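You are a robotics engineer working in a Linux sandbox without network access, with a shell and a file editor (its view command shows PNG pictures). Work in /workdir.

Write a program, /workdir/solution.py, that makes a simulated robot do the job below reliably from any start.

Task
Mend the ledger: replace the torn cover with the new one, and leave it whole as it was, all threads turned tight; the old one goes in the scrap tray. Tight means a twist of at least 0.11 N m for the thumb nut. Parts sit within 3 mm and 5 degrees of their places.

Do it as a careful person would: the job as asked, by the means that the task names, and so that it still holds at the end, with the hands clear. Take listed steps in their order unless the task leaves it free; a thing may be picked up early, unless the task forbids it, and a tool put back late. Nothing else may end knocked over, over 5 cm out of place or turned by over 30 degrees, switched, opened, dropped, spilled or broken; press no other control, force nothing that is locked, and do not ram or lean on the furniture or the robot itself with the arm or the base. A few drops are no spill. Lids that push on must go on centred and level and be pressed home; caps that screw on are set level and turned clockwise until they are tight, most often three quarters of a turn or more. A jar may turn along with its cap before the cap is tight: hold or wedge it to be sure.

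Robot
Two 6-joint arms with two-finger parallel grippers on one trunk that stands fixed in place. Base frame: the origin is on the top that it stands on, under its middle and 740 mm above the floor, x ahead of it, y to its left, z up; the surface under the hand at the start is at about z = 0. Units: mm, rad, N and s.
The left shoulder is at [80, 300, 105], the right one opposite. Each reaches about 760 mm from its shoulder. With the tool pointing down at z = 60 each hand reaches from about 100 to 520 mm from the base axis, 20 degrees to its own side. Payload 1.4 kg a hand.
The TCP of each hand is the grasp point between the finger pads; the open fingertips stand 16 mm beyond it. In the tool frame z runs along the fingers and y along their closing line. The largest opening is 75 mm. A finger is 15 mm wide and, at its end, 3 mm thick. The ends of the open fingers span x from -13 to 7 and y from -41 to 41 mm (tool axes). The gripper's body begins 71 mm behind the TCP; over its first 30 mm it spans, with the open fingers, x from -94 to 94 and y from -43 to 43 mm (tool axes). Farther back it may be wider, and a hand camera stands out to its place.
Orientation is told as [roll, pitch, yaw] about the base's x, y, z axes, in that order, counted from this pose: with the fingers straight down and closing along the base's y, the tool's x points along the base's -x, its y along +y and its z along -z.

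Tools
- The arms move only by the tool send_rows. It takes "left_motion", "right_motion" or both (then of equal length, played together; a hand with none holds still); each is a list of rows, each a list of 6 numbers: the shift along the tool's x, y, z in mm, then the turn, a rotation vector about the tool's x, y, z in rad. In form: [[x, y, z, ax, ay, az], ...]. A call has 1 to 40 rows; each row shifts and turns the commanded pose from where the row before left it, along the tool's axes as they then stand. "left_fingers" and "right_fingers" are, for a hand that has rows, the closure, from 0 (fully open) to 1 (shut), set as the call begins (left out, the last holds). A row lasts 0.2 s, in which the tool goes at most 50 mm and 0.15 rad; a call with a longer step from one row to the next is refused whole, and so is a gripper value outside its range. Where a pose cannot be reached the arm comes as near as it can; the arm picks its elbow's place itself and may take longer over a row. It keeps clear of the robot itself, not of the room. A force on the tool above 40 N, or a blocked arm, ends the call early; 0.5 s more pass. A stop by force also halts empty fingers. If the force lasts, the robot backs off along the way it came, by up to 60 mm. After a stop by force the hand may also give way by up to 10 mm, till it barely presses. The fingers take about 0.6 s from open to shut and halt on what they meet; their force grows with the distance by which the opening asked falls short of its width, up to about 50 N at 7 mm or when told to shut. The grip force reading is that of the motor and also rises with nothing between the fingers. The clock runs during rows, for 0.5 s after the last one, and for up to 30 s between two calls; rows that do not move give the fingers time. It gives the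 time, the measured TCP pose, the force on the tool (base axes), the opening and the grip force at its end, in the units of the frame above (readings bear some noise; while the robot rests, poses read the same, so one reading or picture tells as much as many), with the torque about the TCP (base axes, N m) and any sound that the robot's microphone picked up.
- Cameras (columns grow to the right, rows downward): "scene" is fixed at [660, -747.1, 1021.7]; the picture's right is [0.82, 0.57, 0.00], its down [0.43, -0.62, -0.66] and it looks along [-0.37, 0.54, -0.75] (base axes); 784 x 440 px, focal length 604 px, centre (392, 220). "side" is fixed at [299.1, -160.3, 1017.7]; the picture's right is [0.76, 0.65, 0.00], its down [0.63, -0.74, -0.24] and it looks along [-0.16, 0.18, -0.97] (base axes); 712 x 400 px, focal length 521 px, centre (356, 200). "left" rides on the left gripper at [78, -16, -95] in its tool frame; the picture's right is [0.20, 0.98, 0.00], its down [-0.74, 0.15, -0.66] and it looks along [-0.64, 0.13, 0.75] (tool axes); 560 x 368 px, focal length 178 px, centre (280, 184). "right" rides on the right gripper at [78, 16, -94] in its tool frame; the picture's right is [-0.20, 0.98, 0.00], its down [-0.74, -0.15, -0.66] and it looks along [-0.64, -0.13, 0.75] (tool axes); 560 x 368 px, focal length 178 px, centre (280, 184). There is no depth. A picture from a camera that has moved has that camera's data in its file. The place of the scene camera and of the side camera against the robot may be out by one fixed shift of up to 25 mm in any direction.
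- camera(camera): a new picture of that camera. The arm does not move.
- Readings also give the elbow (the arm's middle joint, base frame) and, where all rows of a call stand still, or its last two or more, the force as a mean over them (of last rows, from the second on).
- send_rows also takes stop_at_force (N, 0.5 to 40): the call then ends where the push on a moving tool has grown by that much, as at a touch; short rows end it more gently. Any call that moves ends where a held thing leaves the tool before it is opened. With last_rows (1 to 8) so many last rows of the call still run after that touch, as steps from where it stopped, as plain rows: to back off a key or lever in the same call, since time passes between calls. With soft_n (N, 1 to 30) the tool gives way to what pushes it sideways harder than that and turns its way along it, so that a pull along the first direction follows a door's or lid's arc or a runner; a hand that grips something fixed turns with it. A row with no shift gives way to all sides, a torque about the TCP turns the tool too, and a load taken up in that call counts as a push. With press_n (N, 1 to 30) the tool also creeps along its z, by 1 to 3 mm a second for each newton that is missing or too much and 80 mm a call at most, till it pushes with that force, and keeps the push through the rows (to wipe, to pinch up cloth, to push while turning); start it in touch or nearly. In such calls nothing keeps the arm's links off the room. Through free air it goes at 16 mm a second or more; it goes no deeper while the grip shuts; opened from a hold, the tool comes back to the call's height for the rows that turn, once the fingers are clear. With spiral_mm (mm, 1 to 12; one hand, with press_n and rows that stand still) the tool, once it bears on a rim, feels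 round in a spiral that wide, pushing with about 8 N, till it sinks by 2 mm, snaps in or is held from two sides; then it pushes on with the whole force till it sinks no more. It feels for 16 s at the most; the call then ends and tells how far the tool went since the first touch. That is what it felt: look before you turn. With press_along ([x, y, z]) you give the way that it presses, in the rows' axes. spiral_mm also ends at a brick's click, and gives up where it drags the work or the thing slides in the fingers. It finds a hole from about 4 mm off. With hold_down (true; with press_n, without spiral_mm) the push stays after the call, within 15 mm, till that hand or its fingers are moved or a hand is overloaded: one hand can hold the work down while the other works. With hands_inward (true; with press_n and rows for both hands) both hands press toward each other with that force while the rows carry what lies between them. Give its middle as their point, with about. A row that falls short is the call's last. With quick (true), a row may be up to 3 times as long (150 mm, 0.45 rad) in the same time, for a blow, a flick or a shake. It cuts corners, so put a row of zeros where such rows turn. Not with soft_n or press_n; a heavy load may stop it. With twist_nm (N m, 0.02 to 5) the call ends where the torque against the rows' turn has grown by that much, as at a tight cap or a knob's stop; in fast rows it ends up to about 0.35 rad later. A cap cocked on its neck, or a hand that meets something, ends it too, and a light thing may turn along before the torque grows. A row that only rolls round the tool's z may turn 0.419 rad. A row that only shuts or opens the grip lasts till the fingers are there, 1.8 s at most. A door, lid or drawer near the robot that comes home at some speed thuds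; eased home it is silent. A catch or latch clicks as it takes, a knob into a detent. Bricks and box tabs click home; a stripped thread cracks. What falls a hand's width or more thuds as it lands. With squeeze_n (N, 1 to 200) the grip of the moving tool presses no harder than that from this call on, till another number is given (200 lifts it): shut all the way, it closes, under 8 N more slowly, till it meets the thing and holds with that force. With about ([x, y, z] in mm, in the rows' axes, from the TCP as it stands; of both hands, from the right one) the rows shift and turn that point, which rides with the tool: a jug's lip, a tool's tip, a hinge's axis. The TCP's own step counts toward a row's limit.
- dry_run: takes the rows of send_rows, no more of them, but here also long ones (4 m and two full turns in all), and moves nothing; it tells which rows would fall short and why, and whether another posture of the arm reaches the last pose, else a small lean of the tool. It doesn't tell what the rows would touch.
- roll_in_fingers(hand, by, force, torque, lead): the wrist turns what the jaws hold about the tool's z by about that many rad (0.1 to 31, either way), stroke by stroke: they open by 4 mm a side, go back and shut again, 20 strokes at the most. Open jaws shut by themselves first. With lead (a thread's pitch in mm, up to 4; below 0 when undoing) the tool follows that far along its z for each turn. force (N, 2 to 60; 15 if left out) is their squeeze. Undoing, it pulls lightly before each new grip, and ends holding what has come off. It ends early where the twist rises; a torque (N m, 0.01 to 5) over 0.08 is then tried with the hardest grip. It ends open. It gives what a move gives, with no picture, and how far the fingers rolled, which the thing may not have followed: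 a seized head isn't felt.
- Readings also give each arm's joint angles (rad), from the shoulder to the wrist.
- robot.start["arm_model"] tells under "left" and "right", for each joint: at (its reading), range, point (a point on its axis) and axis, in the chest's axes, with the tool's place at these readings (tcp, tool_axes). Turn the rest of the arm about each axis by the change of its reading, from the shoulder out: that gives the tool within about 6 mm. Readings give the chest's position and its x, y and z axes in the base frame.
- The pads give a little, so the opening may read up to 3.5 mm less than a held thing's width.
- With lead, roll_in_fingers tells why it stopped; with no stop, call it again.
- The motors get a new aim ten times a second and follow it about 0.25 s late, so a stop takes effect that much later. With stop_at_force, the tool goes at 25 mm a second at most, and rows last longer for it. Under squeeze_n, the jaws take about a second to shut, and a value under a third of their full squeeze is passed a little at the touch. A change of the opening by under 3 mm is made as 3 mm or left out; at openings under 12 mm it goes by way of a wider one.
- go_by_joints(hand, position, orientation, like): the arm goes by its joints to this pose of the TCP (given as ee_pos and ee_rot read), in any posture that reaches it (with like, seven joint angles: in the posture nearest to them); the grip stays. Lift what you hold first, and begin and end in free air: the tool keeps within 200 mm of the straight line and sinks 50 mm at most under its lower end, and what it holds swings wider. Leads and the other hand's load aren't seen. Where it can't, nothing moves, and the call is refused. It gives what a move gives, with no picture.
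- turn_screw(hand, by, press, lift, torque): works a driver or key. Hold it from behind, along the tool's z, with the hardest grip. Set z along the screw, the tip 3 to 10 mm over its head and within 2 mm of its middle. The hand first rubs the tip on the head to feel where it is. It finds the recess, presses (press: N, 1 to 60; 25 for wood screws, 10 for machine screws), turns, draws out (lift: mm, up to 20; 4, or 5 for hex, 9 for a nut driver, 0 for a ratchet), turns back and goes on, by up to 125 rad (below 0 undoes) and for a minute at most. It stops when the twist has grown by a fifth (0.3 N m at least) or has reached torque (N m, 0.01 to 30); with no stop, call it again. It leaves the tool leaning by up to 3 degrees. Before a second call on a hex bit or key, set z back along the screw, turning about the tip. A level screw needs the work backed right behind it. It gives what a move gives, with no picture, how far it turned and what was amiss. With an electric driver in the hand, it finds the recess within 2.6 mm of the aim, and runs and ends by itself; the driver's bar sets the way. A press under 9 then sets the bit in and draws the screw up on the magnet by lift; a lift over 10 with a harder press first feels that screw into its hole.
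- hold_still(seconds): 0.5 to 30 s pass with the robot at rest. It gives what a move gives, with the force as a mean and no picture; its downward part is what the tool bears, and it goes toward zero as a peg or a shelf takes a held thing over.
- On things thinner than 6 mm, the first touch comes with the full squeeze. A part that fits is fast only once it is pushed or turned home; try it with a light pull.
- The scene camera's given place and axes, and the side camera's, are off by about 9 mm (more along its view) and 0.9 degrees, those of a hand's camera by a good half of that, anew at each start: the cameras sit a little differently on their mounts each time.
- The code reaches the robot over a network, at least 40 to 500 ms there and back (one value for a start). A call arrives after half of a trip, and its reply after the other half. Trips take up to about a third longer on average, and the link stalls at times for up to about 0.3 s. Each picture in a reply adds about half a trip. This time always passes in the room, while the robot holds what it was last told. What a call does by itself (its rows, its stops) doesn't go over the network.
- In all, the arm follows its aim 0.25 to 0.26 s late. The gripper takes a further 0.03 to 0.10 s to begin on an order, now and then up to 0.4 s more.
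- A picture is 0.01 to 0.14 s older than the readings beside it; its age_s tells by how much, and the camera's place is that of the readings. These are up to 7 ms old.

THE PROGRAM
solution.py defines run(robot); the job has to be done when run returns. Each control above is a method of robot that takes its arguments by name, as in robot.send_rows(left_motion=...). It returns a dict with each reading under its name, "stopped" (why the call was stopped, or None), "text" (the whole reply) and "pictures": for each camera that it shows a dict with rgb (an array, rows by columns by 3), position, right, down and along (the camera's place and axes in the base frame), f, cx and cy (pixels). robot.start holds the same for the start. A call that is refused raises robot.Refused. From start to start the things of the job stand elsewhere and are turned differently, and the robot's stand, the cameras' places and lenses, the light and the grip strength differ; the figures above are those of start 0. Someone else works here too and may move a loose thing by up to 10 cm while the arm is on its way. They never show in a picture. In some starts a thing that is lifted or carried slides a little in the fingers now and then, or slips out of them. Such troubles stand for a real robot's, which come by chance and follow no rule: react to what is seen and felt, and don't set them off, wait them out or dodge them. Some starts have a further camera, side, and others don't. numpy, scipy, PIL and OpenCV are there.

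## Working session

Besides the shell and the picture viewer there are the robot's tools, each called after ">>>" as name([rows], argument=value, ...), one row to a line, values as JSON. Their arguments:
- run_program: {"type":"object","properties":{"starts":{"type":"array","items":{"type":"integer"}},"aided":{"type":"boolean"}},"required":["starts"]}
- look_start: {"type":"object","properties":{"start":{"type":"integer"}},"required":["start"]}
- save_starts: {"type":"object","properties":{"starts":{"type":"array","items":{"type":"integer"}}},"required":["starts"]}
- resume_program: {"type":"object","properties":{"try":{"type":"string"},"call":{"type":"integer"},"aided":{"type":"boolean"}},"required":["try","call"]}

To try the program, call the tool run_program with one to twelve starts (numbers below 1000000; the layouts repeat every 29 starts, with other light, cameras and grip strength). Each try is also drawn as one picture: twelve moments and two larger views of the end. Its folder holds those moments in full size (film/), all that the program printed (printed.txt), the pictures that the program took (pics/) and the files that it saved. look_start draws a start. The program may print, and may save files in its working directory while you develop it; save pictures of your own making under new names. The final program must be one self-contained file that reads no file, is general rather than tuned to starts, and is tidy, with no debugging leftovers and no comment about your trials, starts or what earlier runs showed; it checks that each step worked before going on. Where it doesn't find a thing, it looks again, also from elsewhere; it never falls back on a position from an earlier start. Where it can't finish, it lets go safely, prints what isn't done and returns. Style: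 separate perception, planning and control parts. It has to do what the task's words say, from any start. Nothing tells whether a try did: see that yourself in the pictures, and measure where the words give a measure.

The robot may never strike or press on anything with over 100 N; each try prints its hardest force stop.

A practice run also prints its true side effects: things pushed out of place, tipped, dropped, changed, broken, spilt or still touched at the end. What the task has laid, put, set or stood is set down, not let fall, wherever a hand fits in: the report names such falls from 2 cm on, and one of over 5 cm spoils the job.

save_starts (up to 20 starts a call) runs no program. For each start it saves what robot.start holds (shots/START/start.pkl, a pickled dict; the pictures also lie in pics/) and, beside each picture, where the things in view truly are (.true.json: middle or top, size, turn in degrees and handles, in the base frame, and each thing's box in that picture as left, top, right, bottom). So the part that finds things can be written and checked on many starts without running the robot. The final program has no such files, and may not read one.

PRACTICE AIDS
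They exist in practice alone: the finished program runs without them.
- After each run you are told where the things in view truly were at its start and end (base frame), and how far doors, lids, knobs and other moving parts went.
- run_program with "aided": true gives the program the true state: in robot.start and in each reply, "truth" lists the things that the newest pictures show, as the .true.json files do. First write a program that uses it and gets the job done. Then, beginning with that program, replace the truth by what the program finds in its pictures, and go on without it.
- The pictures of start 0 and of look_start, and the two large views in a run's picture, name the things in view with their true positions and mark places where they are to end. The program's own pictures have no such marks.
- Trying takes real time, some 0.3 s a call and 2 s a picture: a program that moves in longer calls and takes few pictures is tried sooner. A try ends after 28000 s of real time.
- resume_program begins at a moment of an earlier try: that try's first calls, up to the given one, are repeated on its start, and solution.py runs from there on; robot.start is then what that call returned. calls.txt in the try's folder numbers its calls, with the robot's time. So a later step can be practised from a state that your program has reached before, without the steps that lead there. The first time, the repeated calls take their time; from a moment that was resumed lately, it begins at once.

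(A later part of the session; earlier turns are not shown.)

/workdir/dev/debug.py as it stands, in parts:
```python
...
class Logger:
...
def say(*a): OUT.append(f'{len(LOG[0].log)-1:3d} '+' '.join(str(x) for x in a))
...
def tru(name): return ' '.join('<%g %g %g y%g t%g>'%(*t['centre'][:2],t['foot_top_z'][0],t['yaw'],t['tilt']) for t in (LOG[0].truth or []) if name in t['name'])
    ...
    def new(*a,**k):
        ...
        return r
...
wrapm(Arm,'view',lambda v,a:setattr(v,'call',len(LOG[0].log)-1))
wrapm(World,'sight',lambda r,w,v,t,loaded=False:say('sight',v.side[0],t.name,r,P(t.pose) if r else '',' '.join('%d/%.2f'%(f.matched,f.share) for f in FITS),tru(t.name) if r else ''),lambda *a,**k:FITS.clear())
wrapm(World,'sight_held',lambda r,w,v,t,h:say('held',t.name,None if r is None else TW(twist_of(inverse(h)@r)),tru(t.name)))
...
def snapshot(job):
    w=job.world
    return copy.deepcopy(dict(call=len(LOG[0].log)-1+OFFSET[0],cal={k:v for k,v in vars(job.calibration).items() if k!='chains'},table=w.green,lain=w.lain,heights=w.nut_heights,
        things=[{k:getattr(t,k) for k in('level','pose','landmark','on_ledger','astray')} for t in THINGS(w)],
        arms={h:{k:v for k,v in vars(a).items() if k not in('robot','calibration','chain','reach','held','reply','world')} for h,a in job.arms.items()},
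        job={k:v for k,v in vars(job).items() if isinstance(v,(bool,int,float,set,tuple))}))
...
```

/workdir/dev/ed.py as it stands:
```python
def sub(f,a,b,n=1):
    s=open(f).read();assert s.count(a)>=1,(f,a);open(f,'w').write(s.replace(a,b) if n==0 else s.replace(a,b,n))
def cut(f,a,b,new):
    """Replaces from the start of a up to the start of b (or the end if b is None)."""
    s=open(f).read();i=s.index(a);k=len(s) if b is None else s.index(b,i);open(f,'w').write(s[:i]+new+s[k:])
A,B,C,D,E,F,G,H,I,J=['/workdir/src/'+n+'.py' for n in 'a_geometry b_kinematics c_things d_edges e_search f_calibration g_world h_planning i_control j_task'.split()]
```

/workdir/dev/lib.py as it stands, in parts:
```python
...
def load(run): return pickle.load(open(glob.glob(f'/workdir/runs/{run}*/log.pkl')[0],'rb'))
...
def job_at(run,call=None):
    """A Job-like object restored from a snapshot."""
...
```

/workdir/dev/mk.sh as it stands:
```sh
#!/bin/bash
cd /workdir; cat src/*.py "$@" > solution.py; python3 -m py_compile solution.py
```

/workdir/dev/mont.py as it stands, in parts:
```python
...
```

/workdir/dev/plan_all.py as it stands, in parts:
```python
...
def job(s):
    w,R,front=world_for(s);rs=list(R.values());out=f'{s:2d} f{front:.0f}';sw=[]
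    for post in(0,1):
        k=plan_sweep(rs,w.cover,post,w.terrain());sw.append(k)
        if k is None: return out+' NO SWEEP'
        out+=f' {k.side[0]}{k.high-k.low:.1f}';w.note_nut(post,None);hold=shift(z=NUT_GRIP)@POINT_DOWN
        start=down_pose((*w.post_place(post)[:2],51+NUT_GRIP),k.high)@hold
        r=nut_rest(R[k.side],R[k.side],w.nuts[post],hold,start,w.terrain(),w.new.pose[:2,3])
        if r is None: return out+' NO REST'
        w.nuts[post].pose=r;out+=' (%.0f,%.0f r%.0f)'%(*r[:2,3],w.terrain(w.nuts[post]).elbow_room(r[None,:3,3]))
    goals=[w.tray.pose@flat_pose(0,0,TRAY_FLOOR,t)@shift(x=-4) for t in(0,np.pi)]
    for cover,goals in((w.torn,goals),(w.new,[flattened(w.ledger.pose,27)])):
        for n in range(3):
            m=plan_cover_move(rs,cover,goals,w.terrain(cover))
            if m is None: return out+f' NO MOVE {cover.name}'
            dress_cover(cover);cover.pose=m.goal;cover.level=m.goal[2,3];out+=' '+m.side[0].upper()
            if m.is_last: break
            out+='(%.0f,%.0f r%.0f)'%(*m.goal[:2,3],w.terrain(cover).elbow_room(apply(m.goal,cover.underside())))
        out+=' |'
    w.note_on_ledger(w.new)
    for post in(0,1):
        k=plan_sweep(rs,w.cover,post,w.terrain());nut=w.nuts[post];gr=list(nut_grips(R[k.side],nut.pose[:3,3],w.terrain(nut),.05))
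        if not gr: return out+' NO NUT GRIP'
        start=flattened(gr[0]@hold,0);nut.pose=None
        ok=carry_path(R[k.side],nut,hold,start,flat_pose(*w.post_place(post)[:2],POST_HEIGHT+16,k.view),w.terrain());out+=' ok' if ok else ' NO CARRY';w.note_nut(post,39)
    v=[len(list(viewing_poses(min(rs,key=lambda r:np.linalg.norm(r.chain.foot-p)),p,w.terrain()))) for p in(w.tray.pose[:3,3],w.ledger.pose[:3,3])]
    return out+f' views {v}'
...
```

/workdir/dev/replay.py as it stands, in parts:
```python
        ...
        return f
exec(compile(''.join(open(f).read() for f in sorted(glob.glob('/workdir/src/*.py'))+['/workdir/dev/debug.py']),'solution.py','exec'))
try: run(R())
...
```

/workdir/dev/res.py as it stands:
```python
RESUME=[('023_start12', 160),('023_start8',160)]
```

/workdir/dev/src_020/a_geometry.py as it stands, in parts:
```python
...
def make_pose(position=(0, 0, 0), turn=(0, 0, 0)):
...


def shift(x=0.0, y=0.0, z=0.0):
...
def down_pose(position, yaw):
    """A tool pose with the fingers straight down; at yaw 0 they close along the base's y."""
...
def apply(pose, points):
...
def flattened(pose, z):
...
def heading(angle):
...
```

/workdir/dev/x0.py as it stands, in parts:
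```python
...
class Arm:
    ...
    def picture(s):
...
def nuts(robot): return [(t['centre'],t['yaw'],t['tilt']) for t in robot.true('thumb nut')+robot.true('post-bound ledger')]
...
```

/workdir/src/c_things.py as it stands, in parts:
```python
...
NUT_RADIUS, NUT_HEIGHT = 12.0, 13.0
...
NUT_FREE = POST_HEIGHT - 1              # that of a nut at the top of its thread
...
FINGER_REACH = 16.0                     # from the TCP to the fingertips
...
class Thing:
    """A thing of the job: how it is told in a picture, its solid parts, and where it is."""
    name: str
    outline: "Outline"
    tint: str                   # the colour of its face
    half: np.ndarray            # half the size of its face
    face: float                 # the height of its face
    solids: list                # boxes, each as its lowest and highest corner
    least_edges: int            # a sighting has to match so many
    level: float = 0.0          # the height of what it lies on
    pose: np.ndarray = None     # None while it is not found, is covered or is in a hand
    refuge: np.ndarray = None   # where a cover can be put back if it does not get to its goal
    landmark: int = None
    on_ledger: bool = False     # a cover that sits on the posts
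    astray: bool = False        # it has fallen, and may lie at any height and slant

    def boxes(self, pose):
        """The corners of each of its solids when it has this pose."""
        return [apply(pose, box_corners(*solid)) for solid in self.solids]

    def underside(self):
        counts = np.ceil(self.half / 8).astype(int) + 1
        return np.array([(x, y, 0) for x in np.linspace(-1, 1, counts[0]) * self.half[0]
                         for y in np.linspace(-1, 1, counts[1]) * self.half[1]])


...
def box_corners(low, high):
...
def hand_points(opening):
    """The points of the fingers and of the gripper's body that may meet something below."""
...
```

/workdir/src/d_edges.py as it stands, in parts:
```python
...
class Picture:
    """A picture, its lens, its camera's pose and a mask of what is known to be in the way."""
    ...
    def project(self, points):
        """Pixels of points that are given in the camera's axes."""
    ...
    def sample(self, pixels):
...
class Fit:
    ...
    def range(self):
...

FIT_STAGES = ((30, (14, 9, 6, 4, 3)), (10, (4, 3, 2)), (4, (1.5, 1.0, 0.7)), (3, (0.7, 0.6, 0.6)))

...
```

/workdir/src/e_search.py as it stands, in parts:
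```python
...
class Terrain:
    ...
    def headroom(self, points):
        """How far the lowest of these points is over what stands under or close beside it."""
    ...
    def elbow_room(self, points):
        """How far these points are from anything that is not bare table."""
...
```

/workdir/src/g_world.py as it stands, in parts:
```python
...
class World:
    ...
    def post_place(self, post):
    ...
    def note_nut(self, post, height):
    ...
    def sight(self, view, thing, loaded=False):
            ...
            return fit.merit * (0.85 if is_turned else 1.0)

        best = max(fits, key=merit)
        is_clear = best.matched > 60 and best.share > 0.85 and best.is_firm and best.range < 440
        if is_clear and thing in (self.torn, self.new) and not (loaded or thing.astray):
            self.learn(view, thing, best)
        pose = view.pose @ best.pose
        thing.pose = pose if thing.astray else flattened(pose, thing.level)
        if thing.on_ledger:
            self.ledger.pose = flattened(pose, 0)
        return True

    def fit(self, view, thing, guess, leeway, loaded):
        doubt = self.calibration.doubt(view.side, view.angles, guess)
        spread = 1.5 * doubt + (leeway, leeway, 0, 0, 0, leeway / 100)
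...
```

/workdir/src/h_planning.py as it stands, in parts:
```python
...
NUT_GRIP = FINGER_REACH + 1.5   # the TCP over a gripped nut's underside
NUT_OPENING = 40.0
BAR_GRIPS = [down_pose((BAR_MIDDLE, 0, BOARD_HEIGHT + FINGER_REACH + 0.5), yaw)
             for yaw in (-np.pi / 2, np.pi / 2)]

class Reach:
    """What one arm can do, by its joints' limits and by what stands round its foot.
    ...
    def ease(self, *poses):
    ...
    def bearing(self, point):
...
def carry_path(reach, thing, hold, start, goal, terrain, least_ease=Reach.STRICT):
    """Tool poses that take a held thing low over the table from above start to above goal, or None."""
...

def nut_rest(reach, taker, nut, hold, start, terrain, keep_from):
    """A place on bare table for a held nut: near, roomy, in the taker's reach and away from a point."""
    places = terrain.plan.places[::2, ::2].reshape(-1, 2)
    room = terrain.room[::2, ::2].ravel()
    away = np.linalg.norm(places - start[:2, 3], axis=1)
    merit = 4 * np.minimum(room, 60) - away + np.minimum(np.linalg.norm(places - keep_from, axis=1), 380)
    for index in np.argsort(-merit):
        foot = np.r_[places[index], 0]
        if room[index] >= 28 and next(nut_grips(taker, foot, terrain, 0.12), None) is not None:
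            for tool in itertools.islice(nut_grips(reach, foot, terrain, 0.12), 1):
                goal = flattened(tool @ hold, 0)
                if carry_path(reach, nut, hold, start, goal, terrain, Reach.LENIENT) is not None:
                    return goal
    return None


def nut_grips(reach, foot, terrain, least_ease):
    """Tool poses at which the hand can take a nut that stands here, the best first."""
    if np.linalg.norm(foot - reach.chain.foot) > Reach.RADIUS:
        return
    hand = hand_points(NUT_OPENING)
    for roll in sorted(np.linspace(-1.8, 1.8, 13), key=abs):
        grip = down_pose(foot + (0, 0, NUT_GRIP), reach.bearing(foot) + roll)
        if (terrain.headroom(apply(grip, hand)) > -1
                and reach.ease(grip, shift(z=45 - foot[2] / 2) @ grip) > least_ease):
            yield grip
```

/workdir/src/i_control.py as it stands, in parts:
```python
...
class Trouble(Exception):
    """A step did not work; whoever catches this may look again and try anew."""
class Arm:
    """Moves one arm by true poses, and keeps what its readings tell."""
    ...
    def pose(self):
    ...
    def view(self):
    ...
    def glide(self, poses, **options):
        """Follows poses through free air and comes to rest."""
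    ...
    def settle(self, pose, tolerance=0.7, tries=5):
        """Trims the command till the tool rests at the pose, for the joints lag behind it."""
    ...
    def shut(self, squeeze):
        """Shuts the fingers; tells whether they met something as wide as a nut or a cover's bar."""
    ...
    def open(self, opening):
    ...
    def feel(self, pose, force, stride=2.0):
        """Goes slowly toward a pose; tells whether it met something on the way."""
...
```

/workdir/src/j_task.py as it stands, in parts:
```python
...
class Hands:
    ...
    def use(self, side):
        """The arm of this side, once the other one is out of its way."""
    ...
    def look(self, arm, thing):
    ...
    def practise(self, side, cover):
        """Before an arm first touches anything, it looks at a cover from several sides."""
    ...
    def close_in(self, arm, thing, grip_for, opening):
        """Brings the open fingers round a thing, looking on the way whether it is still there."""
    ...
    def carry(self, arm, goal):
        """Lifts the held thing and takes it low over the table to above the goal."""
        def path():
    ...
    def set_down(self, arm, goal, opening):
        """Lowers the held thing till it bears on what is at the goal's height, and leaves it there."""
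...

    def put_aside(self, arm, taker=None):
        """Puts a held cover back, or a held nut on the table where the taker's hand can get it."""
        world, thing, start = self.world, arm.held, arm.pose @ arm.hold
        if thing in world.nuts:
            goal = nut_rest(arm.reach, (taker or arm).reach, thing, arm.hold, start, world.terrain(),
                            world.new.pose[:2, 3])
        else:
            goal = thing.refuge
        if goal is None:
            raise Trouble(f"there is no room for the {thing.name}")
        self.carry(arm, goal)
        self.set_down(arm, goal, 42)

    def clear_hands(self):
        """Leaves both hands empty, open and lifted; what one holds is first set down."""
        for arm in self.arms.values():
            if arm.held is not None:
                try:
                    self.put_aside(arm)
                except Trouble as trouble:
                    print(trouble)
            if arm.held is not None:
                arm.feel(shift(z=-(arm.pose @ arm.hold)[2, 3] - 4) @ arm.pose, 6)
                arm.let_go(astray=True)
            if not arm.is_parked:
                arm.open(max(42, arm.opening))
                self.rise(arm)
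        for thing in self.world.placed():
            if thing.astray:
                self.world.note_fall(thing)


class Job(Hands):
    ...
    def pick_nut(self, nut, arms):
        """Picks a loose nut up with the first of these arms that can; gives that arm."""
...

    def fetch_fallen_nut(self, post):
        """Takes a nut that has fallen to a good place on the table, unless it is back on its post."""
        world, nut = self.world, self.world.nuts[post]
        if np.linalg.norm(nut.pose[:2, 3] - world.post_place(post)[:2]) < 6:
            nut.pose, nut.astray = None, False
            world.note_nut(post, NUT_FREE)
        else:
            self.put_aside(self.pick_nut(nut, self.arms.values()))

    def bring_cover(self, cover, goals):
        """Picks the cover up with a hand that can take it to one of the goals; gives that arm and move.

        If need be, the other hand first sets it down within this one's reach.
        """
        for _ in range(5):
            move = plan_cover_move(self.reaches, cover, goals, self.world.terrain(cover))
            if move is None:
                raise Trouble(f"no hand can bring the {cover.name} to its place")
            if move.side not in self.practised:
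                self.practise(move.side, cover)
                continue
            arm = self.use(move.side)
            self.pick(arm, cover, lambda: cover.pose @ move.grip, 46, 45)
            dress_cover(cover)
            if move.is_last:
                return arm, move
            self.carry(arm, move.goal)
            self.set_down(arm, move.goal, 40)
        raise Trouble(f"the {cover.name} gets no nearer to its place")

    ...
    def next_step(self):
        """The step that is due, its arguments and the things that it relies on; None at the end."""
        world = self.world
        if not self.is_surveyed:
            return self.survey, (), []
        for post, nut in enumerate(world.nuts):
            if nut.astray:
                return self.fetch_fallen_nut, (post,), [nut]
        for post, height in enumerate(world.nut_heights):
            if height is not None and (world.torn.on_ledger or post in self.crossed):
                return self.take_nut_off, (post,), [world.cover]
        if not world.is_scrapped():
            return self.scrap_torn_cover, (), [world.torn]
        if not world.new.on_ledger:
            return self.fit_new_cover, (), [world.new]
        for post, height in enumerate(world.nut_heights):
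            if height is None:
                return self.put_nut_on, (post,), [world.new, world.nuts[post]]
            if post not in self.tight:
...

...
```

View /workdir/view/m.png

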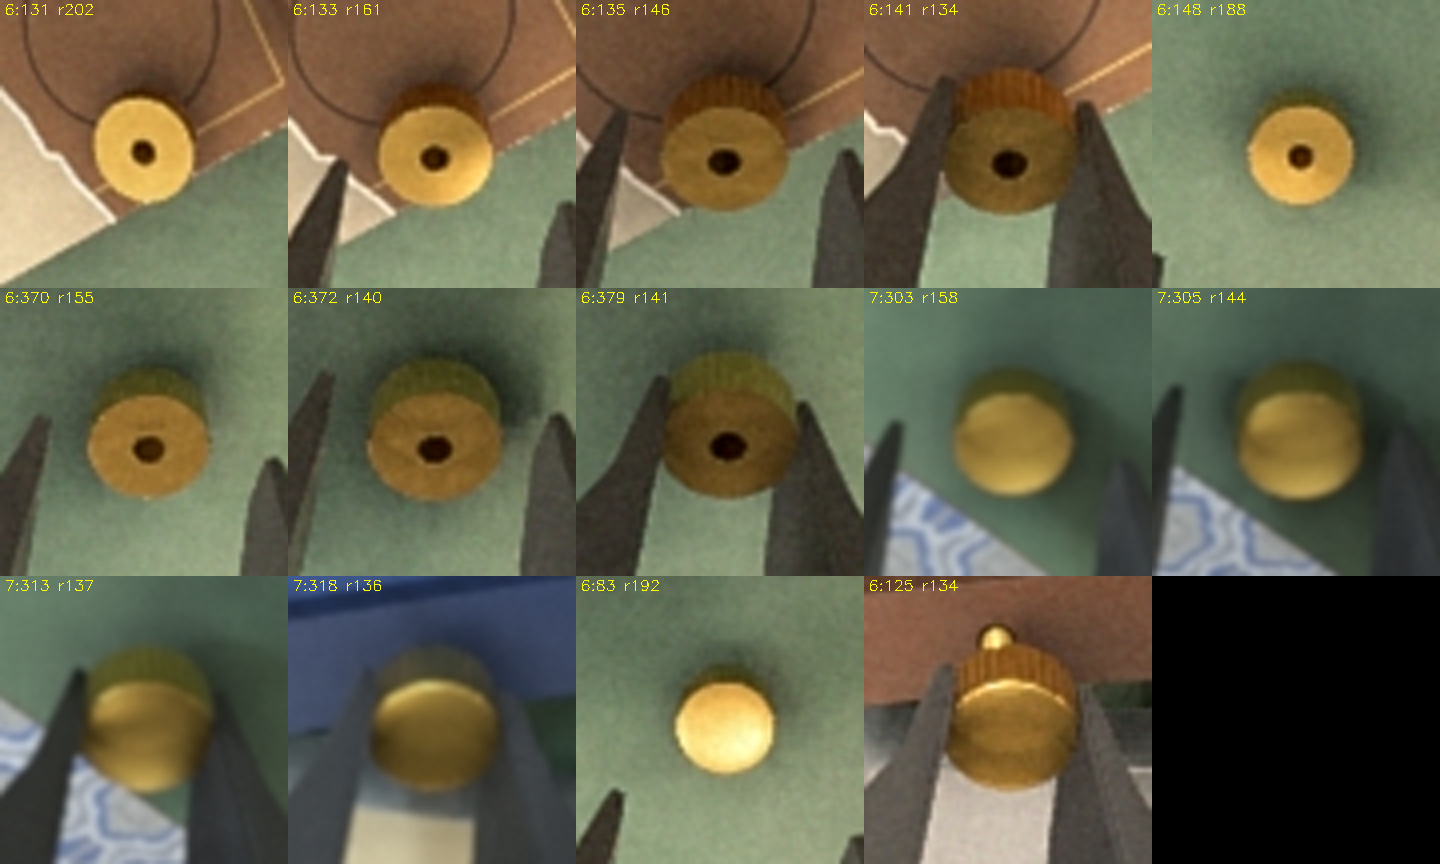

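```bash
cd /workdir && python3 - <<'E'
import sys;sys.path.insert(0,'dev')
from ed import *
sub(C,"""    astray: bool = False        # it has fallen, and may lie at any height and slant
""","""    astray: bool = False        # it has fallen, and may lie at any height and slant
    is_upright: bool = True     # a nut with its hole downward
""")
sub(G,"""        if thing.on_ledger:
            self.ledger.pose = flattened(pose, 0)
        return True
""","""        if thing.on_ledger:
            self.ledger.pose = flattened(pose, 0)
        if thing in self.nuts:
            thing.is_upright = not shows_hole(view, best.pose)
        return True
""")
sub(D,"""FIT_STAGES = (""","""def shows_hole(picture, nut):
    \"\"\"Whether the face of a nut that has this pose in the camera's axes is dark in its middle.\"\"\"
    points = [[radius * heading(k * np.pi / 6) + (0, 0, NUT_HEIGHT) for k in range(12)] for radius in (1, 7)]
    middle, around = picture.sample(picture.project(apply(nut, points))).sum(-1)
    return bool(middle.mean() < 0.7 * np.percentile(around, 20))


FIT_STAGES = (""")
cut(H,"def nut_rest(","def nut_grips(",'''def nut_rest(reach, nut, hold, start, terrain, keep_from, suits):
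    """A place on bare table for a held nut: one that suits, is near and roomy, and away from a point."""
    places = terrain.plan.places[::2, ::2].reshape(-1, 2)
    room = terrain.room[::2, ::2].ravel()
    away = np.linalg.norm(places - start[:2, 3], axis=1)
    merit = 4 * np.minimum(room, 60) - away + np.minimum(np.linalg.norm(places - keep_from, axis=1), 380)
    for index in np.argsort(-merit):
        foot = np.r_[places[index], 0]
        if room[index] >= 28 and suits(foot):
            for tool in itertools.islice(nut_grips(reach, foot, terrain, 0.12), 1):
                goal = flattened(tool @ hold, 0)
                if carry_path(reach, nut, hold, start, goal, terrain, Reach.LENIENT) is not None:
                    return goal
    return None


''')
open(H,'a').write('''

def pitched_grip(centre, yaw, pitch):
    """The tool, pitched about its closing line, with a nut's centre just within the tips of its pads."""
    return down_pose(centre, yaw) @ make_pose(turn=(0, pitch, 0)) @ shift(7, 0, 2 - FINGER_REACH)


def roll_over_yaw(reach, foot, terrain, least_room):
    """A yaw at which the hand can pitch to and fro round a nut that stands here, or None."""
    if np.linalg.norm(foot - reach.chain.foot) > Reach.RADIUS or terrain.elbow_room(foot) < 20:
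        return None
    hand = hand_points(NUT_OPENING)
    hand = np.vstack([hand[hand[:, 2] < 0], box_corners((-94, -50, -120), (100, 50, -100))])
    for roll in (1.6, -1.6, 1.3, -1.3, 1.85, -1.85, 1.0, -1.0):
        yaw = reach.bearing(foot) + roll
        poses = [pitched_grip(foot + (0, 0, NUT_HEIGHT / 2), yaw, pitch)
                 for pitch in np.linspace(ROLL_PITCH, -ROLL_PITCH, 5)]
        if (terrain.headroom(np.vstack([apply(pose, hand) for pose in poses])) > least_room
                and reach.ease(*poses, shift(z=40) @ poses[0]) > least_room / 80):
            return yaw
    return None
''')
sub(H,"NUT_OPENING = 40.0\n","NUT_OPENING = 40.0\nROLL_PITCH = 0.64           # the hand's pitch, either way, as it rolls a nut over\n")
cut(J,"    def put_aside(","    def clear_hands",'''    def put_aside(self, arm, taker=None):
        """Puts a held cover back, or a held nut where the taker's hand can get it or roll it over."""
        def suits(foot):
            if thing.is_upright:
                return next(nut_grips((taker or arm).reach, foot, terrain, 0.12), None) is not None
            return any(roll_over_yaw(reach, foot, terrain, 6) is not None for reach in self.reaches)

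        world, thing, terrain = self.world, arm.held, self.world.terrain()
        goal = thing.refuge
        if thing in world.nuts:
            goal = nut_rest(arm.reach, thing, arm.hold, arm.pose @ arm.hold, terrain, world.new.pose[:2, 3], suits)
        if goal is None:
            raise Trouble(f"there is no room for the {thing.name}")
        self.carry(arm, goal)
        self.set_down(arm, goal, 42)

''')
cut(J,"    def fetch_fallen_nut(","    def bring_cover",'''    def recover_nut(self, post):
        """Takes a nut that has fallen to a good place on the table, and turns it the right way up."""
        world, nut = self.world, self.world.nuts[post]
        if nut.is_upright and np.linalg.norm(nut.pose[:2, 3] - world.post_place(post)[:2]) < 6:
            nut.pose, nut.astray = None, False
            return world.note_nut(post, NUT_FREE)
        for arm in [] if nut.astray else self.arms.values():
            yaw = roll_over_yaw(arm.reach, nut.pose[:3, 3], world.terrain(nut), 1)
            if yaw is not None:
                self.practise(arm.side, world.new)
                return self.roll_over(self.use(arm.side), nut, yaw)
        self.put_aside(self.pick_nut(nut, self.arms.values()))

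    def roll_over(self, arm, nut, yaw):
        """Tips a nut onto its side and then onto its other face, and keeps it between the fingers meanwhile."""
        def poses(ahead, height, *pitches):
            centre = nut.pose[:3, 3] + height * np.eye(3)[2] - ahead * heading(yaw)
            return [pitched_grip(centre, yaw, pitch) for pitch in np.linspace(pitches[0], pitches[-1], 10)]

        self.close_in(arm, nut, lambda: pitched_grip(nut.pose[:3, 3] + (0, 0, NUT_HEIGHT / 2), yaw, ROLL_PITCH),
                      NUT_OPENING)
        nut.astray = True
        for is_first in (True, False):
            if not arm.shut(20):
                raise Trouble("the fingers did not close on the thumb nut")
            arm.glide(poses(0, 20, ROLL_PITCH, -ROLL_PITCH), stride=5)
            lowered = poses(0, 13.6 if is_first else 10, -ROLL_PITCH)[0]
            arm.settle(shift(z=2) @ lowered, 1.2, 4)
            arm.feel(shift(z=-2) @ lowered, 3)
            arm.open(30)
            if is_first:
                arm.trim = np.zeros(6)
                arm.glide(poses(4.5, 15, -ROLL_PITCH, ROLL_PITCH), stride=5)
                arm.settle(poses(4.5, NUT_RADIUS, ROLL_PITCH)[0], 1.0, 4)
        arm.glide(poses(4.5, 45, -ROLL_PITCH, 0), stride=8, opening=NUT_OPENING)
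        nut.astray = False
        if not self.look(arm, nut):
            nut.astray = True
        if nut.astray or not nut.is_upright:
            raise Trouble("the thumb nut did not roll over")

''')
sub(J,"""            if nut.astray:
                return self.fetch_fallen_nut, (post,), [nut]""","""            if nut.astray or not nut.is_upright:
                return self.recover_nut, (post,), [nut]""")
sub('dev/debug.py',"'on_ledger','astray')}","'on_ledger','astray','is_upright')}")
sub('dev/debug.py',"say('sight',v.side[0],t.name,r,","say('sight',v.side[0],t.name,r,'' if t.is_upright else 'HOLE',")
sub('dev/plan_all.py',"nut_rest(R[k.side],R[k.side],w.nuts[post],hold,start,w.terrain(),w.new.pose[:2,3])","nut_rest(R[k.side],w.nuts[post],hold,start,T:=w.terrain(),w.new.pose[:2,3],lambda f:next(nut_grips(R[k.side],f,T,.12),None) is not None)")
E
cd dev; cat > q8.py <<'E'
from lib import *
import time
# hole test over all nut sightings
vals=[]
for d in sorted(glob.glob('/workdir/runs/023_*')):
    L=pickle.load(open(d+'/log.pkl','rb'));F=pickle.load(open(d+'/fits.pkl','rb'));out=[]
    for f in F:
        if len(f['edges']['points'])==48 and f['share']>.8 and f['matched']>=10 and f['spread'][3]>1e-3:
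            p=Picture(list(L[f['call']][2]['pictures'].values())[0])
            pts=[[r*heading(k*np.pi/6)+(0,0,13) for k in range(12)] for r in(1,7)];m,a=p.sample(p.project(apply(f['pose'],pts))).sum(-1);out.append(m.mean()/np.percentile(a,20))
    print(d[-11:],len(out),np.sort(out)[:14])
for run,call in(('023_start6',148),('023_start7',145),('023_start0',None),('023_start9',139),('023_start12',160),('023_start2',None)):
    j=job_at(run,call);T=j.world.terrain(*j.world.nuts);t=time.time()
    pl=T.plan.places[::4,::4][T.room[::4,::4]>=28];print(run,len(pl),[sum(roll_over_yaw(r,np.r_[p,0],T,6) is not None for p in pl) for r in j.reaches],time.time()-t)
E
python3 q8.py
```

```text
/023_start0 38 [1.03 1.04 1.04 1.04 1.04 1.08 1.08 1.08 1.08 1.08 1.08 1.09 1.09 1.1 ]
/023_start1 43 [1.08 1.1  1.13 1.13 1.14 1.14 1.14 1.14 1.14 1.14 1.15 1.15 1.15 1.15]
023_start11 38 [1.04 1.05 1.06 1.06 1.07 1.07 1.08 1.08 1.08 1.08 1.08 1.08 1.08 1.08]
023_start12 38 [1.06 1.08 1.09 1.11 1.11 1.11 1.12 1.12 1.12 1.12 1.13 1.13 1.15 1.15]
023_start18 38 [0.99 1.06 1.06 1.08 1.08 1.08 1.08 1.08 1.08 1.1  1.1  1.11 1.11 1.11]
/023_start2 37 [0.97 1.01 1.05 1.05 1.06 1.06 1.07 1.07 1.07 1.08 1.08 1.08 1.1  1.1 ]
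023_start26 38 [0.92 1.08 1.08 1.09 1.09 1.09 1.09 1.09 1.09 1.09 1.1  1.1  1.1  1.1 ]
023_start27 44 [0.99 1.04 1.05 1.05 1.07 1.07 1.09 1.09 1.09 1.09 1.09 1.09 1.1  1.1 ]
/023_start6 56 [0.15 0.15 0.15 0.17 0.17 0.18 0.18 0.19 0.2  0.2  0.21 0.21 0.21 0.22]
/023_start7 46 [1.07 1.07 1.08 1.09 1.09 1.09 1.09 1.09 1.09 1.1  1.1  1.1  1.1  1.1 ]
/023_start8 42 [0.9  1.04 1.04 1.05 1.05 1.05 1.05 1.05 1.06 1.06 1.07 1.07 1.07 1.08]
/023_start9 18 [1.07 1.14 1.17 1.17 1.17 1.18 1.18 1.18 1.19 1.19 1.21 1.21 1.21 1.21]
023_start6 442 [59, 52] 6.812824964523315
023_start7 500 [7, 29] 6.381174564361572
023_start0 677 [12, 130] 11.644105672836304
023_start9 362 [10, 17] 3.406357765197754
023_start12 430 [15, 14] 6.859472036361694
023_start2 642 [71, 116] 12.449846744537354
```

```bash
cd /workdir && sed -i 's/middle.mean() < 0.7 \*/middle.mean() < 0.6 */' src/d_edges.py && cat > dev/exp.py <<'E'
def hook(job): job.world.nuts[1].is_upright=False
HOOK[0]=hook
STOP[0]=lambda job,st:st[0].__name__!='recover_nut'
VERBOSE=True
_open=Arm.open
def op(a,o):
    _open(a,o)
    if o==30: a.view();say('NUT',tru('nut'))
Arm.open=op
_shut=Arm.shut
def sh(a,s):
    r=_shut(a,s);a.view();say('NUT',tru('nut'));return r
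Arm.shut=sh
E
echo "RESUME=('023_start6', 148)" > dev/res.py; dev/mk.sh dev/debug.py dev/res.py dev/exp.py
```

```text
(no output)
```

>>> resume_program(try="023_start6", call=148, aided=true)

```text
start 6: the program ran to its end; ended at 773 s after 224 calls; force stops 0; side effects: none; picture: runs/026_start6/film.png
truly, at the start (base frame, mm): post-bound ledger middle [224.0, 65.0, 23.0], turned 99.0 degrees; new cover middle [287.0, -247.0, 6.0], turned 131.0 degrees; thumb nut middle [282.0, 145.0, 46.0], turned 99.0 degrees; thumb nut middle [144.0, 123.0, 46.0], turned 99.0 degrees; torn cover middle [224.0, 65.0, 33.0], turned 99.0 degrees; scrap top [305.0, 295.0, 4.0], turned 90.0 degrees; scrap tray middle [305.0, 295.0, 14.0], turned 90.0 degrees; pocket volume middle [305.0, -434.0, 62.0], turned 90.0 degrees; pocket volume middle [305.0, -488.0, 62.0], turned 90.0 degrees; sorting stand middle [305.0, -515.0, 19.0], turned 90.0 degrees; pocket volume middle [305.0, -542.0, 62.0], turned -90.0 degrees; pocket volume middle [305.0, -596.0, 62.0], turned 90.0 degrees
truly, at the end (base frame, mm): post-bound ledger middle [223.0, 73.0, 23.0], turned 97.0 degrees; new cover middle [287.0, -247.0, 6.0], turned 131.0 degrees; thumb nut middle [454.0, 88.0, 7.0], turned -148.0 degrees; thumb nut middle [394.0, 129.0, 7.0], turned 147.0 degrees; torn cover middle [223.0, 73.0, 33.0], turned 97.0 degrees; scrap top [305.0, 295.0, 4.0], turned 90.0 degrees; pocket volume middle [305.0, -434.0, 62.0], turned 90.0 degrees; pocket volume middle [305.0, -488.0, 62.0], turned 90.0 degrees; scrap tray middle [305.0, 295.0, 14.0], turned 90.0 degrees; pocket volume middle [305.0, -542.0, 62.0], turned -90.0 degrees; sorting stand middle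 [305.0, -515.0, 19.0], turned 90.0 degrees; pocket volume middle [305.0, -596.0, 62.0], turned 90.0 degrees; teak book case middle [285.0, -760.0, 40.0], turned 90.0 degrees
the thumb nut slipped from the left hand
the thumb nut is not where it was
Not done: the torn cover is not in the scrap tray; the new cover is not on the ledger; the thumb nuts are not both tight on the new cover
calls 225 sim 773 real 214 troubles 2
```

```bash
cd /workdir && cut -c1-220 runs/026_start6/trace.txt | head -120
```

```text
  0 STEP recover_nut at call 148
  0 == recover_nut t=0 1
  0 == pick_nut t=0 thumb nut
  0 == close_in t=0 left thumb nut
  0   reset [-8.2 -5.9 1.1 | 1.5 -2.3 0.0]
  2   send l {'opening': 40.0} (451.9 84.1 74.1 y-28.5 t3.2) lag [-16.2 -0.1 2.1 | 0.1 -3.8 -0.3] F [-1.21  1.07 -1.04] M [-0.09 -0.14 -0.03] w 38.6 
  3   send l {} (439.6 91.2 42.9 y-28.7 t0.7) lag [-0.0 0.9 0.6 | -0.0 0.6 -0.1] F [ 1.61 -0.99  0.14] M [0.02 0.03 0.02] w 38.6 
  4 sight l thumb nut True HOLE (440.3 88.7 0.0 y5.2 t0.0) 22/1.00 
  5   send l {} (440.0 90.9 23.3 y-28.7 t0.7) lag [0.8 1.4 1.5 | -0.0 0.6 -0.1] F [ 2.23 -1.09  0.58] M [0.   0.05 0.02] w 38.6 
  6 sight l thumb nut True HOLE (439.7 89.1 0.0 y5.2 t0.0) 23/1.00 
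  7   send l {} (440.3 89.2 21.3 y-29.0 t0.1) lag [0.3 1.1 1.4 | -0.0 0.6 -0.1] F [ 3.  -1.3 -0.1] M [ 0.01  0.02 -0.03] w 38.6 
  7   settled [-0.4 0.3 -0.3 | 0.0 0.1 -0.0]
  8   send l {} (440.5 89.1 17.9 y-29.0 t0.1) lag [0.0 1.2 1.2 | -0.1 0.4 -0.1] F [ 1.2 -0.3  0.8] M [0.02 0.01 0.01] w 38.6 
  9   send l {'opening': 0} (440.6 89.1 20.0 y-29.0 t0.4) lag [-0.3 1.2 -0.9 | -0.1 0.1 -0.1] F [ 0.07  0.04 -0.39] M [ 0.   -0.02 -0.02] w 23.0 
 10 NUT <454 87 3 y-179 t179> <394 129 0 y147 t0>
 10 == put_aside t=476 left
 10 == carry t=476 left
 11   send l {} (439.2 89.4 29.3 y-29.0 t0.1) lag [0.7 -0.0 4.1 | -0.0 0.1 0.1] F [ 1.41 -0.66 -0.6 ] M [-0.02 -0.02 -0.01] w 23.0 
 12 held thumb nut [0.9 0.2 5.1 | -0.0 0.0 -0.0] <453 88 12 y-179 t180> <394 129 0 y147 t0>
 13   send l {} (439.7 89.1 29.7 y-29.0 t0.3) lag [0.5 0.1 0.8 | 0.0 0.2 0.1] F [-2.8  1.1 -0.8] M [-0.02  0.   -0.01] w 23.0 
 14   send l {} (438.3 89.9 22.5 y-29.0 t0.2) lag [1.4 0.4 3.8 | -0.0 0.6 0.1] F [ 2.6 -1.4 -0.5] M [0.02 0.   0.03] w 23.0 
 14   settled [1.4 0.2 3.0 | -0.0 0.6 -0.0]
 15   send l {} (437.5 88.1 22.2 y4.9 t0.3) lag [1.0 -0.6 3.7 | -0.2 0.3 0.4] F [ 3.6  -2.21 -0.11] M [ 0.01 -0.01  0.  ] w 23.0 
 16 held thumb nut [0.8 -0.1 5.2 | 0.0 0.0 0.0] <451 87 5 y-145 t180> <394 129 0 y147 t0>
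 16 == set_down t=484 left 42
 17   send l {} (437.5 90.1 20.1 y5.5 t0.3) lag [2.4 -0.5 4.0 | -0.3 0.5 0.3] F [ 2.6 -0.7  0.3] M [-0.02  0.   -0.03] w 23.0 
 17   settled [1.6 0.3 0.3 | -0.2 0.3 -0.1]
 18   send l {'stop_at_force': 4} (437.6 90.3 17.4 y5.6 t0.3) lag [2.0 -0.4 -0.3 | -0.3 0.4 0.3] F [-0.8  0.4 -1.2] M [0.02 0.01 0.02] w 23.0 STOP row 4 (left hand): the force on the tool changed by as much as w
 19   send l {'stop_at_force': 4} (438.6 89.8 17.3 y5.6 t0.5) lag [1.2 -1.0 0.0 | -0.2 0.2 0.3] F [ 1.  -0.4 -0.4] M [0.01 0.   0.03] w 23.0 STOP row 2 (left hand): the force on the tool changed by as much as w
 20   send l {'opening': 42} (438.4 89.9 17.0 y5.8 t0.4) lag [1.2 -0.9 -0.1 | -0.2 0.2 0.1] F [-0.49  0.11 -0.02] M [ 0.    0.04 -0.04] w 41.7 
 21   send l {} (442.9 88.5 88.3 y5.9 t2.1) lag [-4.9 -3.8 -2.2 | 0.9 -1.3 0.2] F [-1.58  1.09 -0.56] M [-0.05 -0.06  0.  ] w 41.7 
 22 sight l thumb nut True HOLE (439.3 89.7 0.0 y5.6 t0.0) 22/1.00 <453 89 0 y-144 t180> <394 129 0 y147 t0>
 22 STEP recover_nut at call 170
 22 == recover_nut t=492 1
 22 == pick_nut t=492 thumb nut
 22 == close_in t=492 left thumb nut
 22   reset [-4.6 -3.8 -1.8 | 0.8 -1.3 0.2]
 24   send l {'opening': 40.0} (448.2 87.5 75.2 y-28.5 t2.5) lag [-11.3 1.1 0.9 | 0.1 -3.0 -0.4] F [-0.4   0.52 -0.26] M [-0.11 -0.14  0.04] w 39.0 
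 25   send l {} (438.5 92.6 41.0 y-28.5 t0.9) lag [1.6 1.3 2.4 | -0.0 0.7 -0.4] F [ 3.26 -1.48  0.86] M [0. 0. 0.] w 39.0 
 26 sight l thumb nut True HOLE (439.8 89.2 0.0 y5.6 t0.0) 22/1.00 <453 89 0 y-144 t180> <394 129 0 y147 t0>
 27   send l {} (439.7 91.8 24.0 y-28.7 t0.5) lag [0.7 1.3 0.3 | -0.0 0.3 -0.2] F [-0.75  0.56  0.1 ] M [-0.01  0.01 -0.03] w 39.0 
 28 sight l thumb nut True HOLE (439.1 89.0 0.0 y5.6 t0.0) 22/1.00 <453 89 0 y-144 t180> <394 129 0 y147 t0>
 29   send l {} (440.7 90.3 23.0 y-28.7 t0.1) lag [-0.3 2.6 -1.0 | -0.1 0.3 -0.4] F [ 0.1 -1.2 -0.3] M [-0.01  0.04  0.02] w 39.0 
 30   send l {} (437.5 89.5 17.6 y-29.1 t0.7) lag [1.0 2.2 2.3 | -0.1 0.8 -0.2] F [ 2.3 -1.3  0. ] M [ 0.   -0.01 -0.05] w 39.0 
 31   send l {} (437.1 89.2 20.7 y-29.1 t0.0) lag [2.1 1.4 2.3 | -0.1 0.6 -0.2] F [-3.7  2.5 -1.2] M [-0.02  0.   -0.02] w 39.0 
 32   send l {} (439.0 88.1 22.5 y-29.1 t0.5) lag [0.9 1.8 0.6 | -0.1 0.0 -0.2] F [-1.7  0.9 -0.5] M [-0.01 -0.06  0.02] w 39.0 
 32   settled [-0.3 -0.8 -1.5 | -0.0 -0.5 0.1]
 33   send l {} (439.6 87.8 21.6 y-29.1 t0.6) lag [0.1 1.7 -1.4 | -0.1 -0.1 -0.2] F [ 0.4 -0.8  0.8] M [ 0.02  0.03 -0.02] w 39.0 
 34   send l {'stop_at_force': 4} (438.8 88.2 19.3 y-29.1 t0.4) lag [1.1 1.7 0.1 | -0.0 0.1 -0.2] F [ 1.2 -0.5  0.9] M [ 0.01 -0.02  0.  ] w 39.0 STOP row 1 (left hand): the force on the tool changed by as much as w
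 35   send l {'opening': 0} (440.6 87.1 22.6 y-29.2 t0.9) lag [-1.2 1.1 -2.9 | 0.0 -0.4 -0.1] F [ 1.57 -0.69  0.99] M [0.02 0.03 0.01] w 22.2 
 36 NUT <452 88 0 y-134 t180> <394 129 0 y147 t0>
 36 == put_aside t=509 left
 36 == carry t=509 left
 37   send l {} (440.2 87.3 35.6 y-29.2 t0.9) lag [-0.4 0.1 0.7 | -0.0 -0.2 -0.1] F [-2.38  1.15 -1.15] M [ 0.01 -0.07 -0.01] w 22.2 
 38 held thumb nut [3.9 0.8 -3.6 | -0.0 0.0 -0.0] <451 88 13 y-134 t180> <394 129 0 y147 t0>
 39   send l {} (436.0 89.7 32.3 y-29.1 t0.0) lag [1.1 0.6 5.9 | -0.1 0.6 -0.1] F [ 2.9 -0.9 -1.7] M [0.03 0.05 0.01] w 22.2 
 40   send l {} (436.9 89.1 38.2 y-29.1 t0.7) lag [0.5 1.5 4.8 | -0.2 0.6 -0.2] F [ 1.2 -0.1 -0.9] M [-0.01 -0.02 -0.01] w 22.2 
 40   settled [0.1 0.8 -1.1 | -0.0 0.2 -0.0]
 41   send l {} (433.5 86.5 39.0 y5.1 t0.6) lag [1.9 -0.5 3.9 | -0.2 0.6 0.0] F [ 3.56 -2.18 -0.07] M [ 0.02 -0.01 -0.02] w 22.2 
 42 held thumb nut [0.0 -0.0 0.5 | 0.0 -0.0 -0.0] <444 85 16 y-100 t180> <394 129 0 y147 t0>
 42 == set_down t=518 left 42
 43   send l {'stop_at_force': 9} (437.5 86.5 37.4 y5.4 t1.4) lag [1.5 -1.9 -1.2 | 0.2 -0.2 -0.2] F [-2.2  1.1 -0.8] M [0.01 0.04 0.01] w 22.2 
 44   send l {} (439.1 90.7 26.8 y5.5 t0.4) lag [1.4 -1.4 0.1 | 0.1 0.1 -0.2] F [-0.6  0.   0. ] M [0.   0.   0.01] w 22.2 
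 44   settled [0.5 0.7 1.2 | -0.1 0.4 -0.0]
 45   send l {'stop_at_force': 4} (439.3 90.6 25.0 y5.5 t0.4) lag [1.8 -2.3 0.1 | 0.1 0.1 -0.2] F [-1.8  0.6 -1.5] M [-0.01  0.02  0.01] w 22.2 STOP row 3 (left hand): the force on the tool changed by as much as w
 46   send l {'stop_at_force': 4} (440.0 90.3 22.5 y5.5 t0.6) lag [0.6 -2.1 -0.1 | 0.4 -0.1 -0.2] F [ 1.6 -0.8 -1.2] M [ 0.   -0.02  0.01] w 22.2 STOP row 5 (left hand): the force on the tool changed by as much as w
 47   send l {'opening': 42} (439.9 90.4 22.4 y5.5 t0.6) lag [1.0 -2.6 0.0 | 0.4 -0.1 -0.2] F [0.27 0.02 0.1 ] M [0.   0.   0.01] w 42.1 
 48   send l {} (439.6 90.2 80.9 y5.5 t1.0) lag [0.7 -3.0 -0.3 | 0.7 -0.7 -0.1] F [-1.84  0.54 -0.58] M [ 0.   -0.03  0.02] w 42.1 
 49 sight l thumb nut True HOLE (437.9 89.3 0.0 y5.5 t0.0) 23/1.00 <451 89 0 y-100 t180> <394 129 0 y147 t0>
 49 STEP recover_nut at call 197
 49 == recover_nut t=527 1
 49 == pick_nut t=527 thumb nut
 49 == close_in t=527 left thumb nut
 49   reset [0.8 -3.0 0.1 | 0.6 -0.7 -0.1]
 51   send l {'opening': 40.0} (454.9 82.6 81.1 y-28.5 t4.7) lag [-20.4 0.8 0.9 | 0.2 -5.2 -0.5] F [-3.51  2.48 -2.19] M [-0.16 -0.26  0.05] w 39.0 
 52   send l {} (438.0 91.1 42.0 y-28.7 t0.7) lag [0.3 0.8 1.5 | -0.0 0.5 -0.3] F [ 2.1  -0.86  0.55] M [0.02 0.   0.03] w 39.0 
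 53 sight l thumb nut True HOLE (437.9 89.2 0.0 y5.5 t0.0) 23/1.00 <451 89 0 y-100 t180> <394 129 0 y147 t0>
 54   send l {} (436.5 91.6 21.3 y-28.8 t0.9) lag [1.9 0.6 3.1 | -0.0 0.7 -0.2] F [ 1.48 -0.79 -0.05] M [-0.01  0.01  0.03] w 39.0 
 55 sight l thumb nut True HOLE (437.1 89.6 0.0 y5.5 t0.0) 23/1.00 <451 89 0 y-100 t180> <394 129 0 y147 t0>
 56   send l {} (437.7 90.6 21.8 y-29.0 t0.1) lag [1.5 1.6 2.2 | 0.1 0.5 -0.3] F [ 1.1 -0.7  0. ] M [ 0.   -0.01  0.01] w 39.0 
 57   send l {} (437.2 89.2 21.9 y-29.2 t0.1) lag [0.6 1.0 1.8 | 0.2 0.3 -0.3] F [ 2.7 -1.9 -0.1] M [0.02 0.03 0.  ] w 39.0 
 57   settled [-0.3 -0.2 -0.9 | 0.1 -0.1 0.1]
 58   send l {} (436.2 89.5 17.1 y-29.2 t0.1) lag [1.5 0.7 2.6 | 0.2 0.3 -0.3] F [ 2.8 -0.9 -0.1] M [ 0.01 -0.01  0.02] w 39.0 
 59   send l {'opening': 0} (436.0 88.6 17.5 y-29.2 t0.1) lag [1.3 -0.1 2.1 | 0.2 0.3 -0.3] F [-0.26  0.01 -0.14] M [ 0.01 -0.01 -0.02] w 22.6 
 60 NUT <450 86 0 y-100 t179> <394 129 0 y147 t0>
 60 == put_aside t=541 left
 60 == carry t=541 left
 61   send l {} (434.3 88.7 26.7 y-29.2 t0.2) lag [0.6 -0.3 4.4 | 0.0 0.2 0.0] F [ 1.05 -0.15 -1.05] M [-0.05  0.02  0.02] w 22.6 
 62 held thumb nut [0.6 0.1 1.5 | -0.0 0.0 -0.0] <448 87 9 y-100 t179> <394 129 0 y147 t0>
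 62   settled [1.1 0.1 0.0 | -0.0 0.4 -0.0]
 63   send l {} (437.3 88.9 23.1 y4.9 t0.4) lag [1.2 -0.2 3.4 | -0.2 0.3 0.4] F [ 3.05 -1.99 -0.15] M [-0.04  0.04  0.  ] w 22.6 
 64 held thumb nut [0.3 -0.1 1.6 | 0.0 0.0 0.0] <451 88 6 y-65 t180> <394 129 0 y147 t0>
 64 == set_down t=547 left 42
 65   send l {} (438.8 90.1 22.3 y5.6 t0.2) lag [1.6 -0.5 2.8 | -0.3 0.4 0.2] F [ 1.5 -1.   0.1] M [ 0.02 -0.03 -0.01] w 22.6 
 65   settled [0.8 0.1 -0.6 | -0.2 0.2 -0.1]
 66   send l {'stop_at_force': 4} (438.6 90.2 20.8 y5.6 t0.2) lag [2.0 -0.7 -0.1 | -0.3 0.4 0.3] F [-0.6  1.  -0.2] M [ 0.02  0.   -0.02] w 22.6 STOP row 3 (left hand): the force on the tool changed by as much as w
 67   send l {'stop_at_force': 4} (438.9 89.9 19.6 y5.7 t0.1) lag [1.5 -0.8 0.1 | -0.2 0.3 0.1] F [-1.2  0.6 -0.8] M [-0.01  0.    0.01] w 22.6 STOP row 2 (left hand): the force on the tool changed by as much as w
 68   send l {'opening': 42} (439.6 89.9 20.8 y5.7 t0.3) lag [0.6 -0.8 -1.1 | -0.1 0.0 0.1] F [-0.83  0.11 -0.19] M [0.03 0.01 0.  ] w 41.7 
 69   send l {} (444.7 87.6 87.8 y5.9 t2.2) lag [-5.4 -4.4 -2.1 | 1.0 -1.6 0.2] F [-4.1   2.43 -1.41] M [-0.05 -0.13  0.  ] w 41.7 
 70 sight l thumb nut True HOLE (439.5 89.6 0.0 y5.7 t0.0) 22/1.00 
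 70 STEP recover_nut at call 218
 70 == recover_nut t=554 1
 70 == pick_nut t=554 thumb nut
 70 == close_in t=554 left thumb nut
 70   reset [-5.3 -4.7 -1.8 | 1.0 -1.7 0.2]
 72   send l {'opening': 40.0} (453.5 85.1 76.3 y-28.2 t3.8) lag [-17.0 1.3 -0.2 | 0.0 -4.3 -0.6] F [-2.41  1.57 -1.15] M [-0.09 -0.21  0.05] w 38.6 
 73   send l {} (439.7 91.5 40.4 y-28.4 t0.7) lag [0.3 0.8 3.0 | -0.0 0.6 -0.4] F [ 4.15 -2.59  0.82] M [0.   0.02 0.  ] w 38.6 
 74 sight l thumb nut True HOLE (440.2 88.8 0.0 y5.7 t0.0) 22/1.00 
 75   send l {} (439.7 91.3 23.2 y-28.5 t0.6) lag [1.1 1.3 1.1 | -0.0 0.4 -0.4] F [ 3.26 -1.81  0.57] M [0.05 0.01 0.01] w 38.6 
 76 sight l thumb nut True HOLE (440.2 89.2 0.0 y5.7 t0.0) 23/1.00 
 77   send l {} (440.6 89.8 21.0 y-28.8 t0.1) lag [1.0 1.5 2.1 | -0.1 0.5 -0.5] F [ 1.7 -0.8  0.4] M [ 0.03 -0.01  0.01] w 38.6 
 77   settled [-0.2 0.7 0.0 | -0.0 0.1 -0.2]
 78   send l {} (440.0 89.8 17.0 y-28.8 t0.2) lag [1.4 1.2 2.1 | -0.1 0.5 -0.4] F [ 1.4 -0.5  0.2] M [-0.02  0.02 -0.01] w 38.6 
 79   send l {'opening': 0} (439.6 88.9 16.5 y-29.1 t0.1) lag [1.4 0.3 2.6 | -0.1 0.4 -0.2] F [ 1.21 -0.51  0.15] M [ 0.01  0.01 -0.06] w 22.6 
 80 NUT <453 88 0 y-65 t179> <394 129 0 y147 t0>
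 80 == put_aside t=567 left
 80 == carry t=567 left
 81   send l {} (438.2 89.1 26.6 y-29.2 t0.4) lag [0.2 0.4 3.7 | 0.1 0.1 0.0] F [ 0.21 -0.17 -0.81] M [-0.03 -0.02  0.01] w 22.6 
 82 held thumb nut [0.6 0.1 1.3 | -0.0 0.0 -0.0] <452 88 10 y-65 t179> <394 129 0 y147 t0>
 82   settled [0.5 -0.1 -0.3 | 0.1 0.3 0.0]
```

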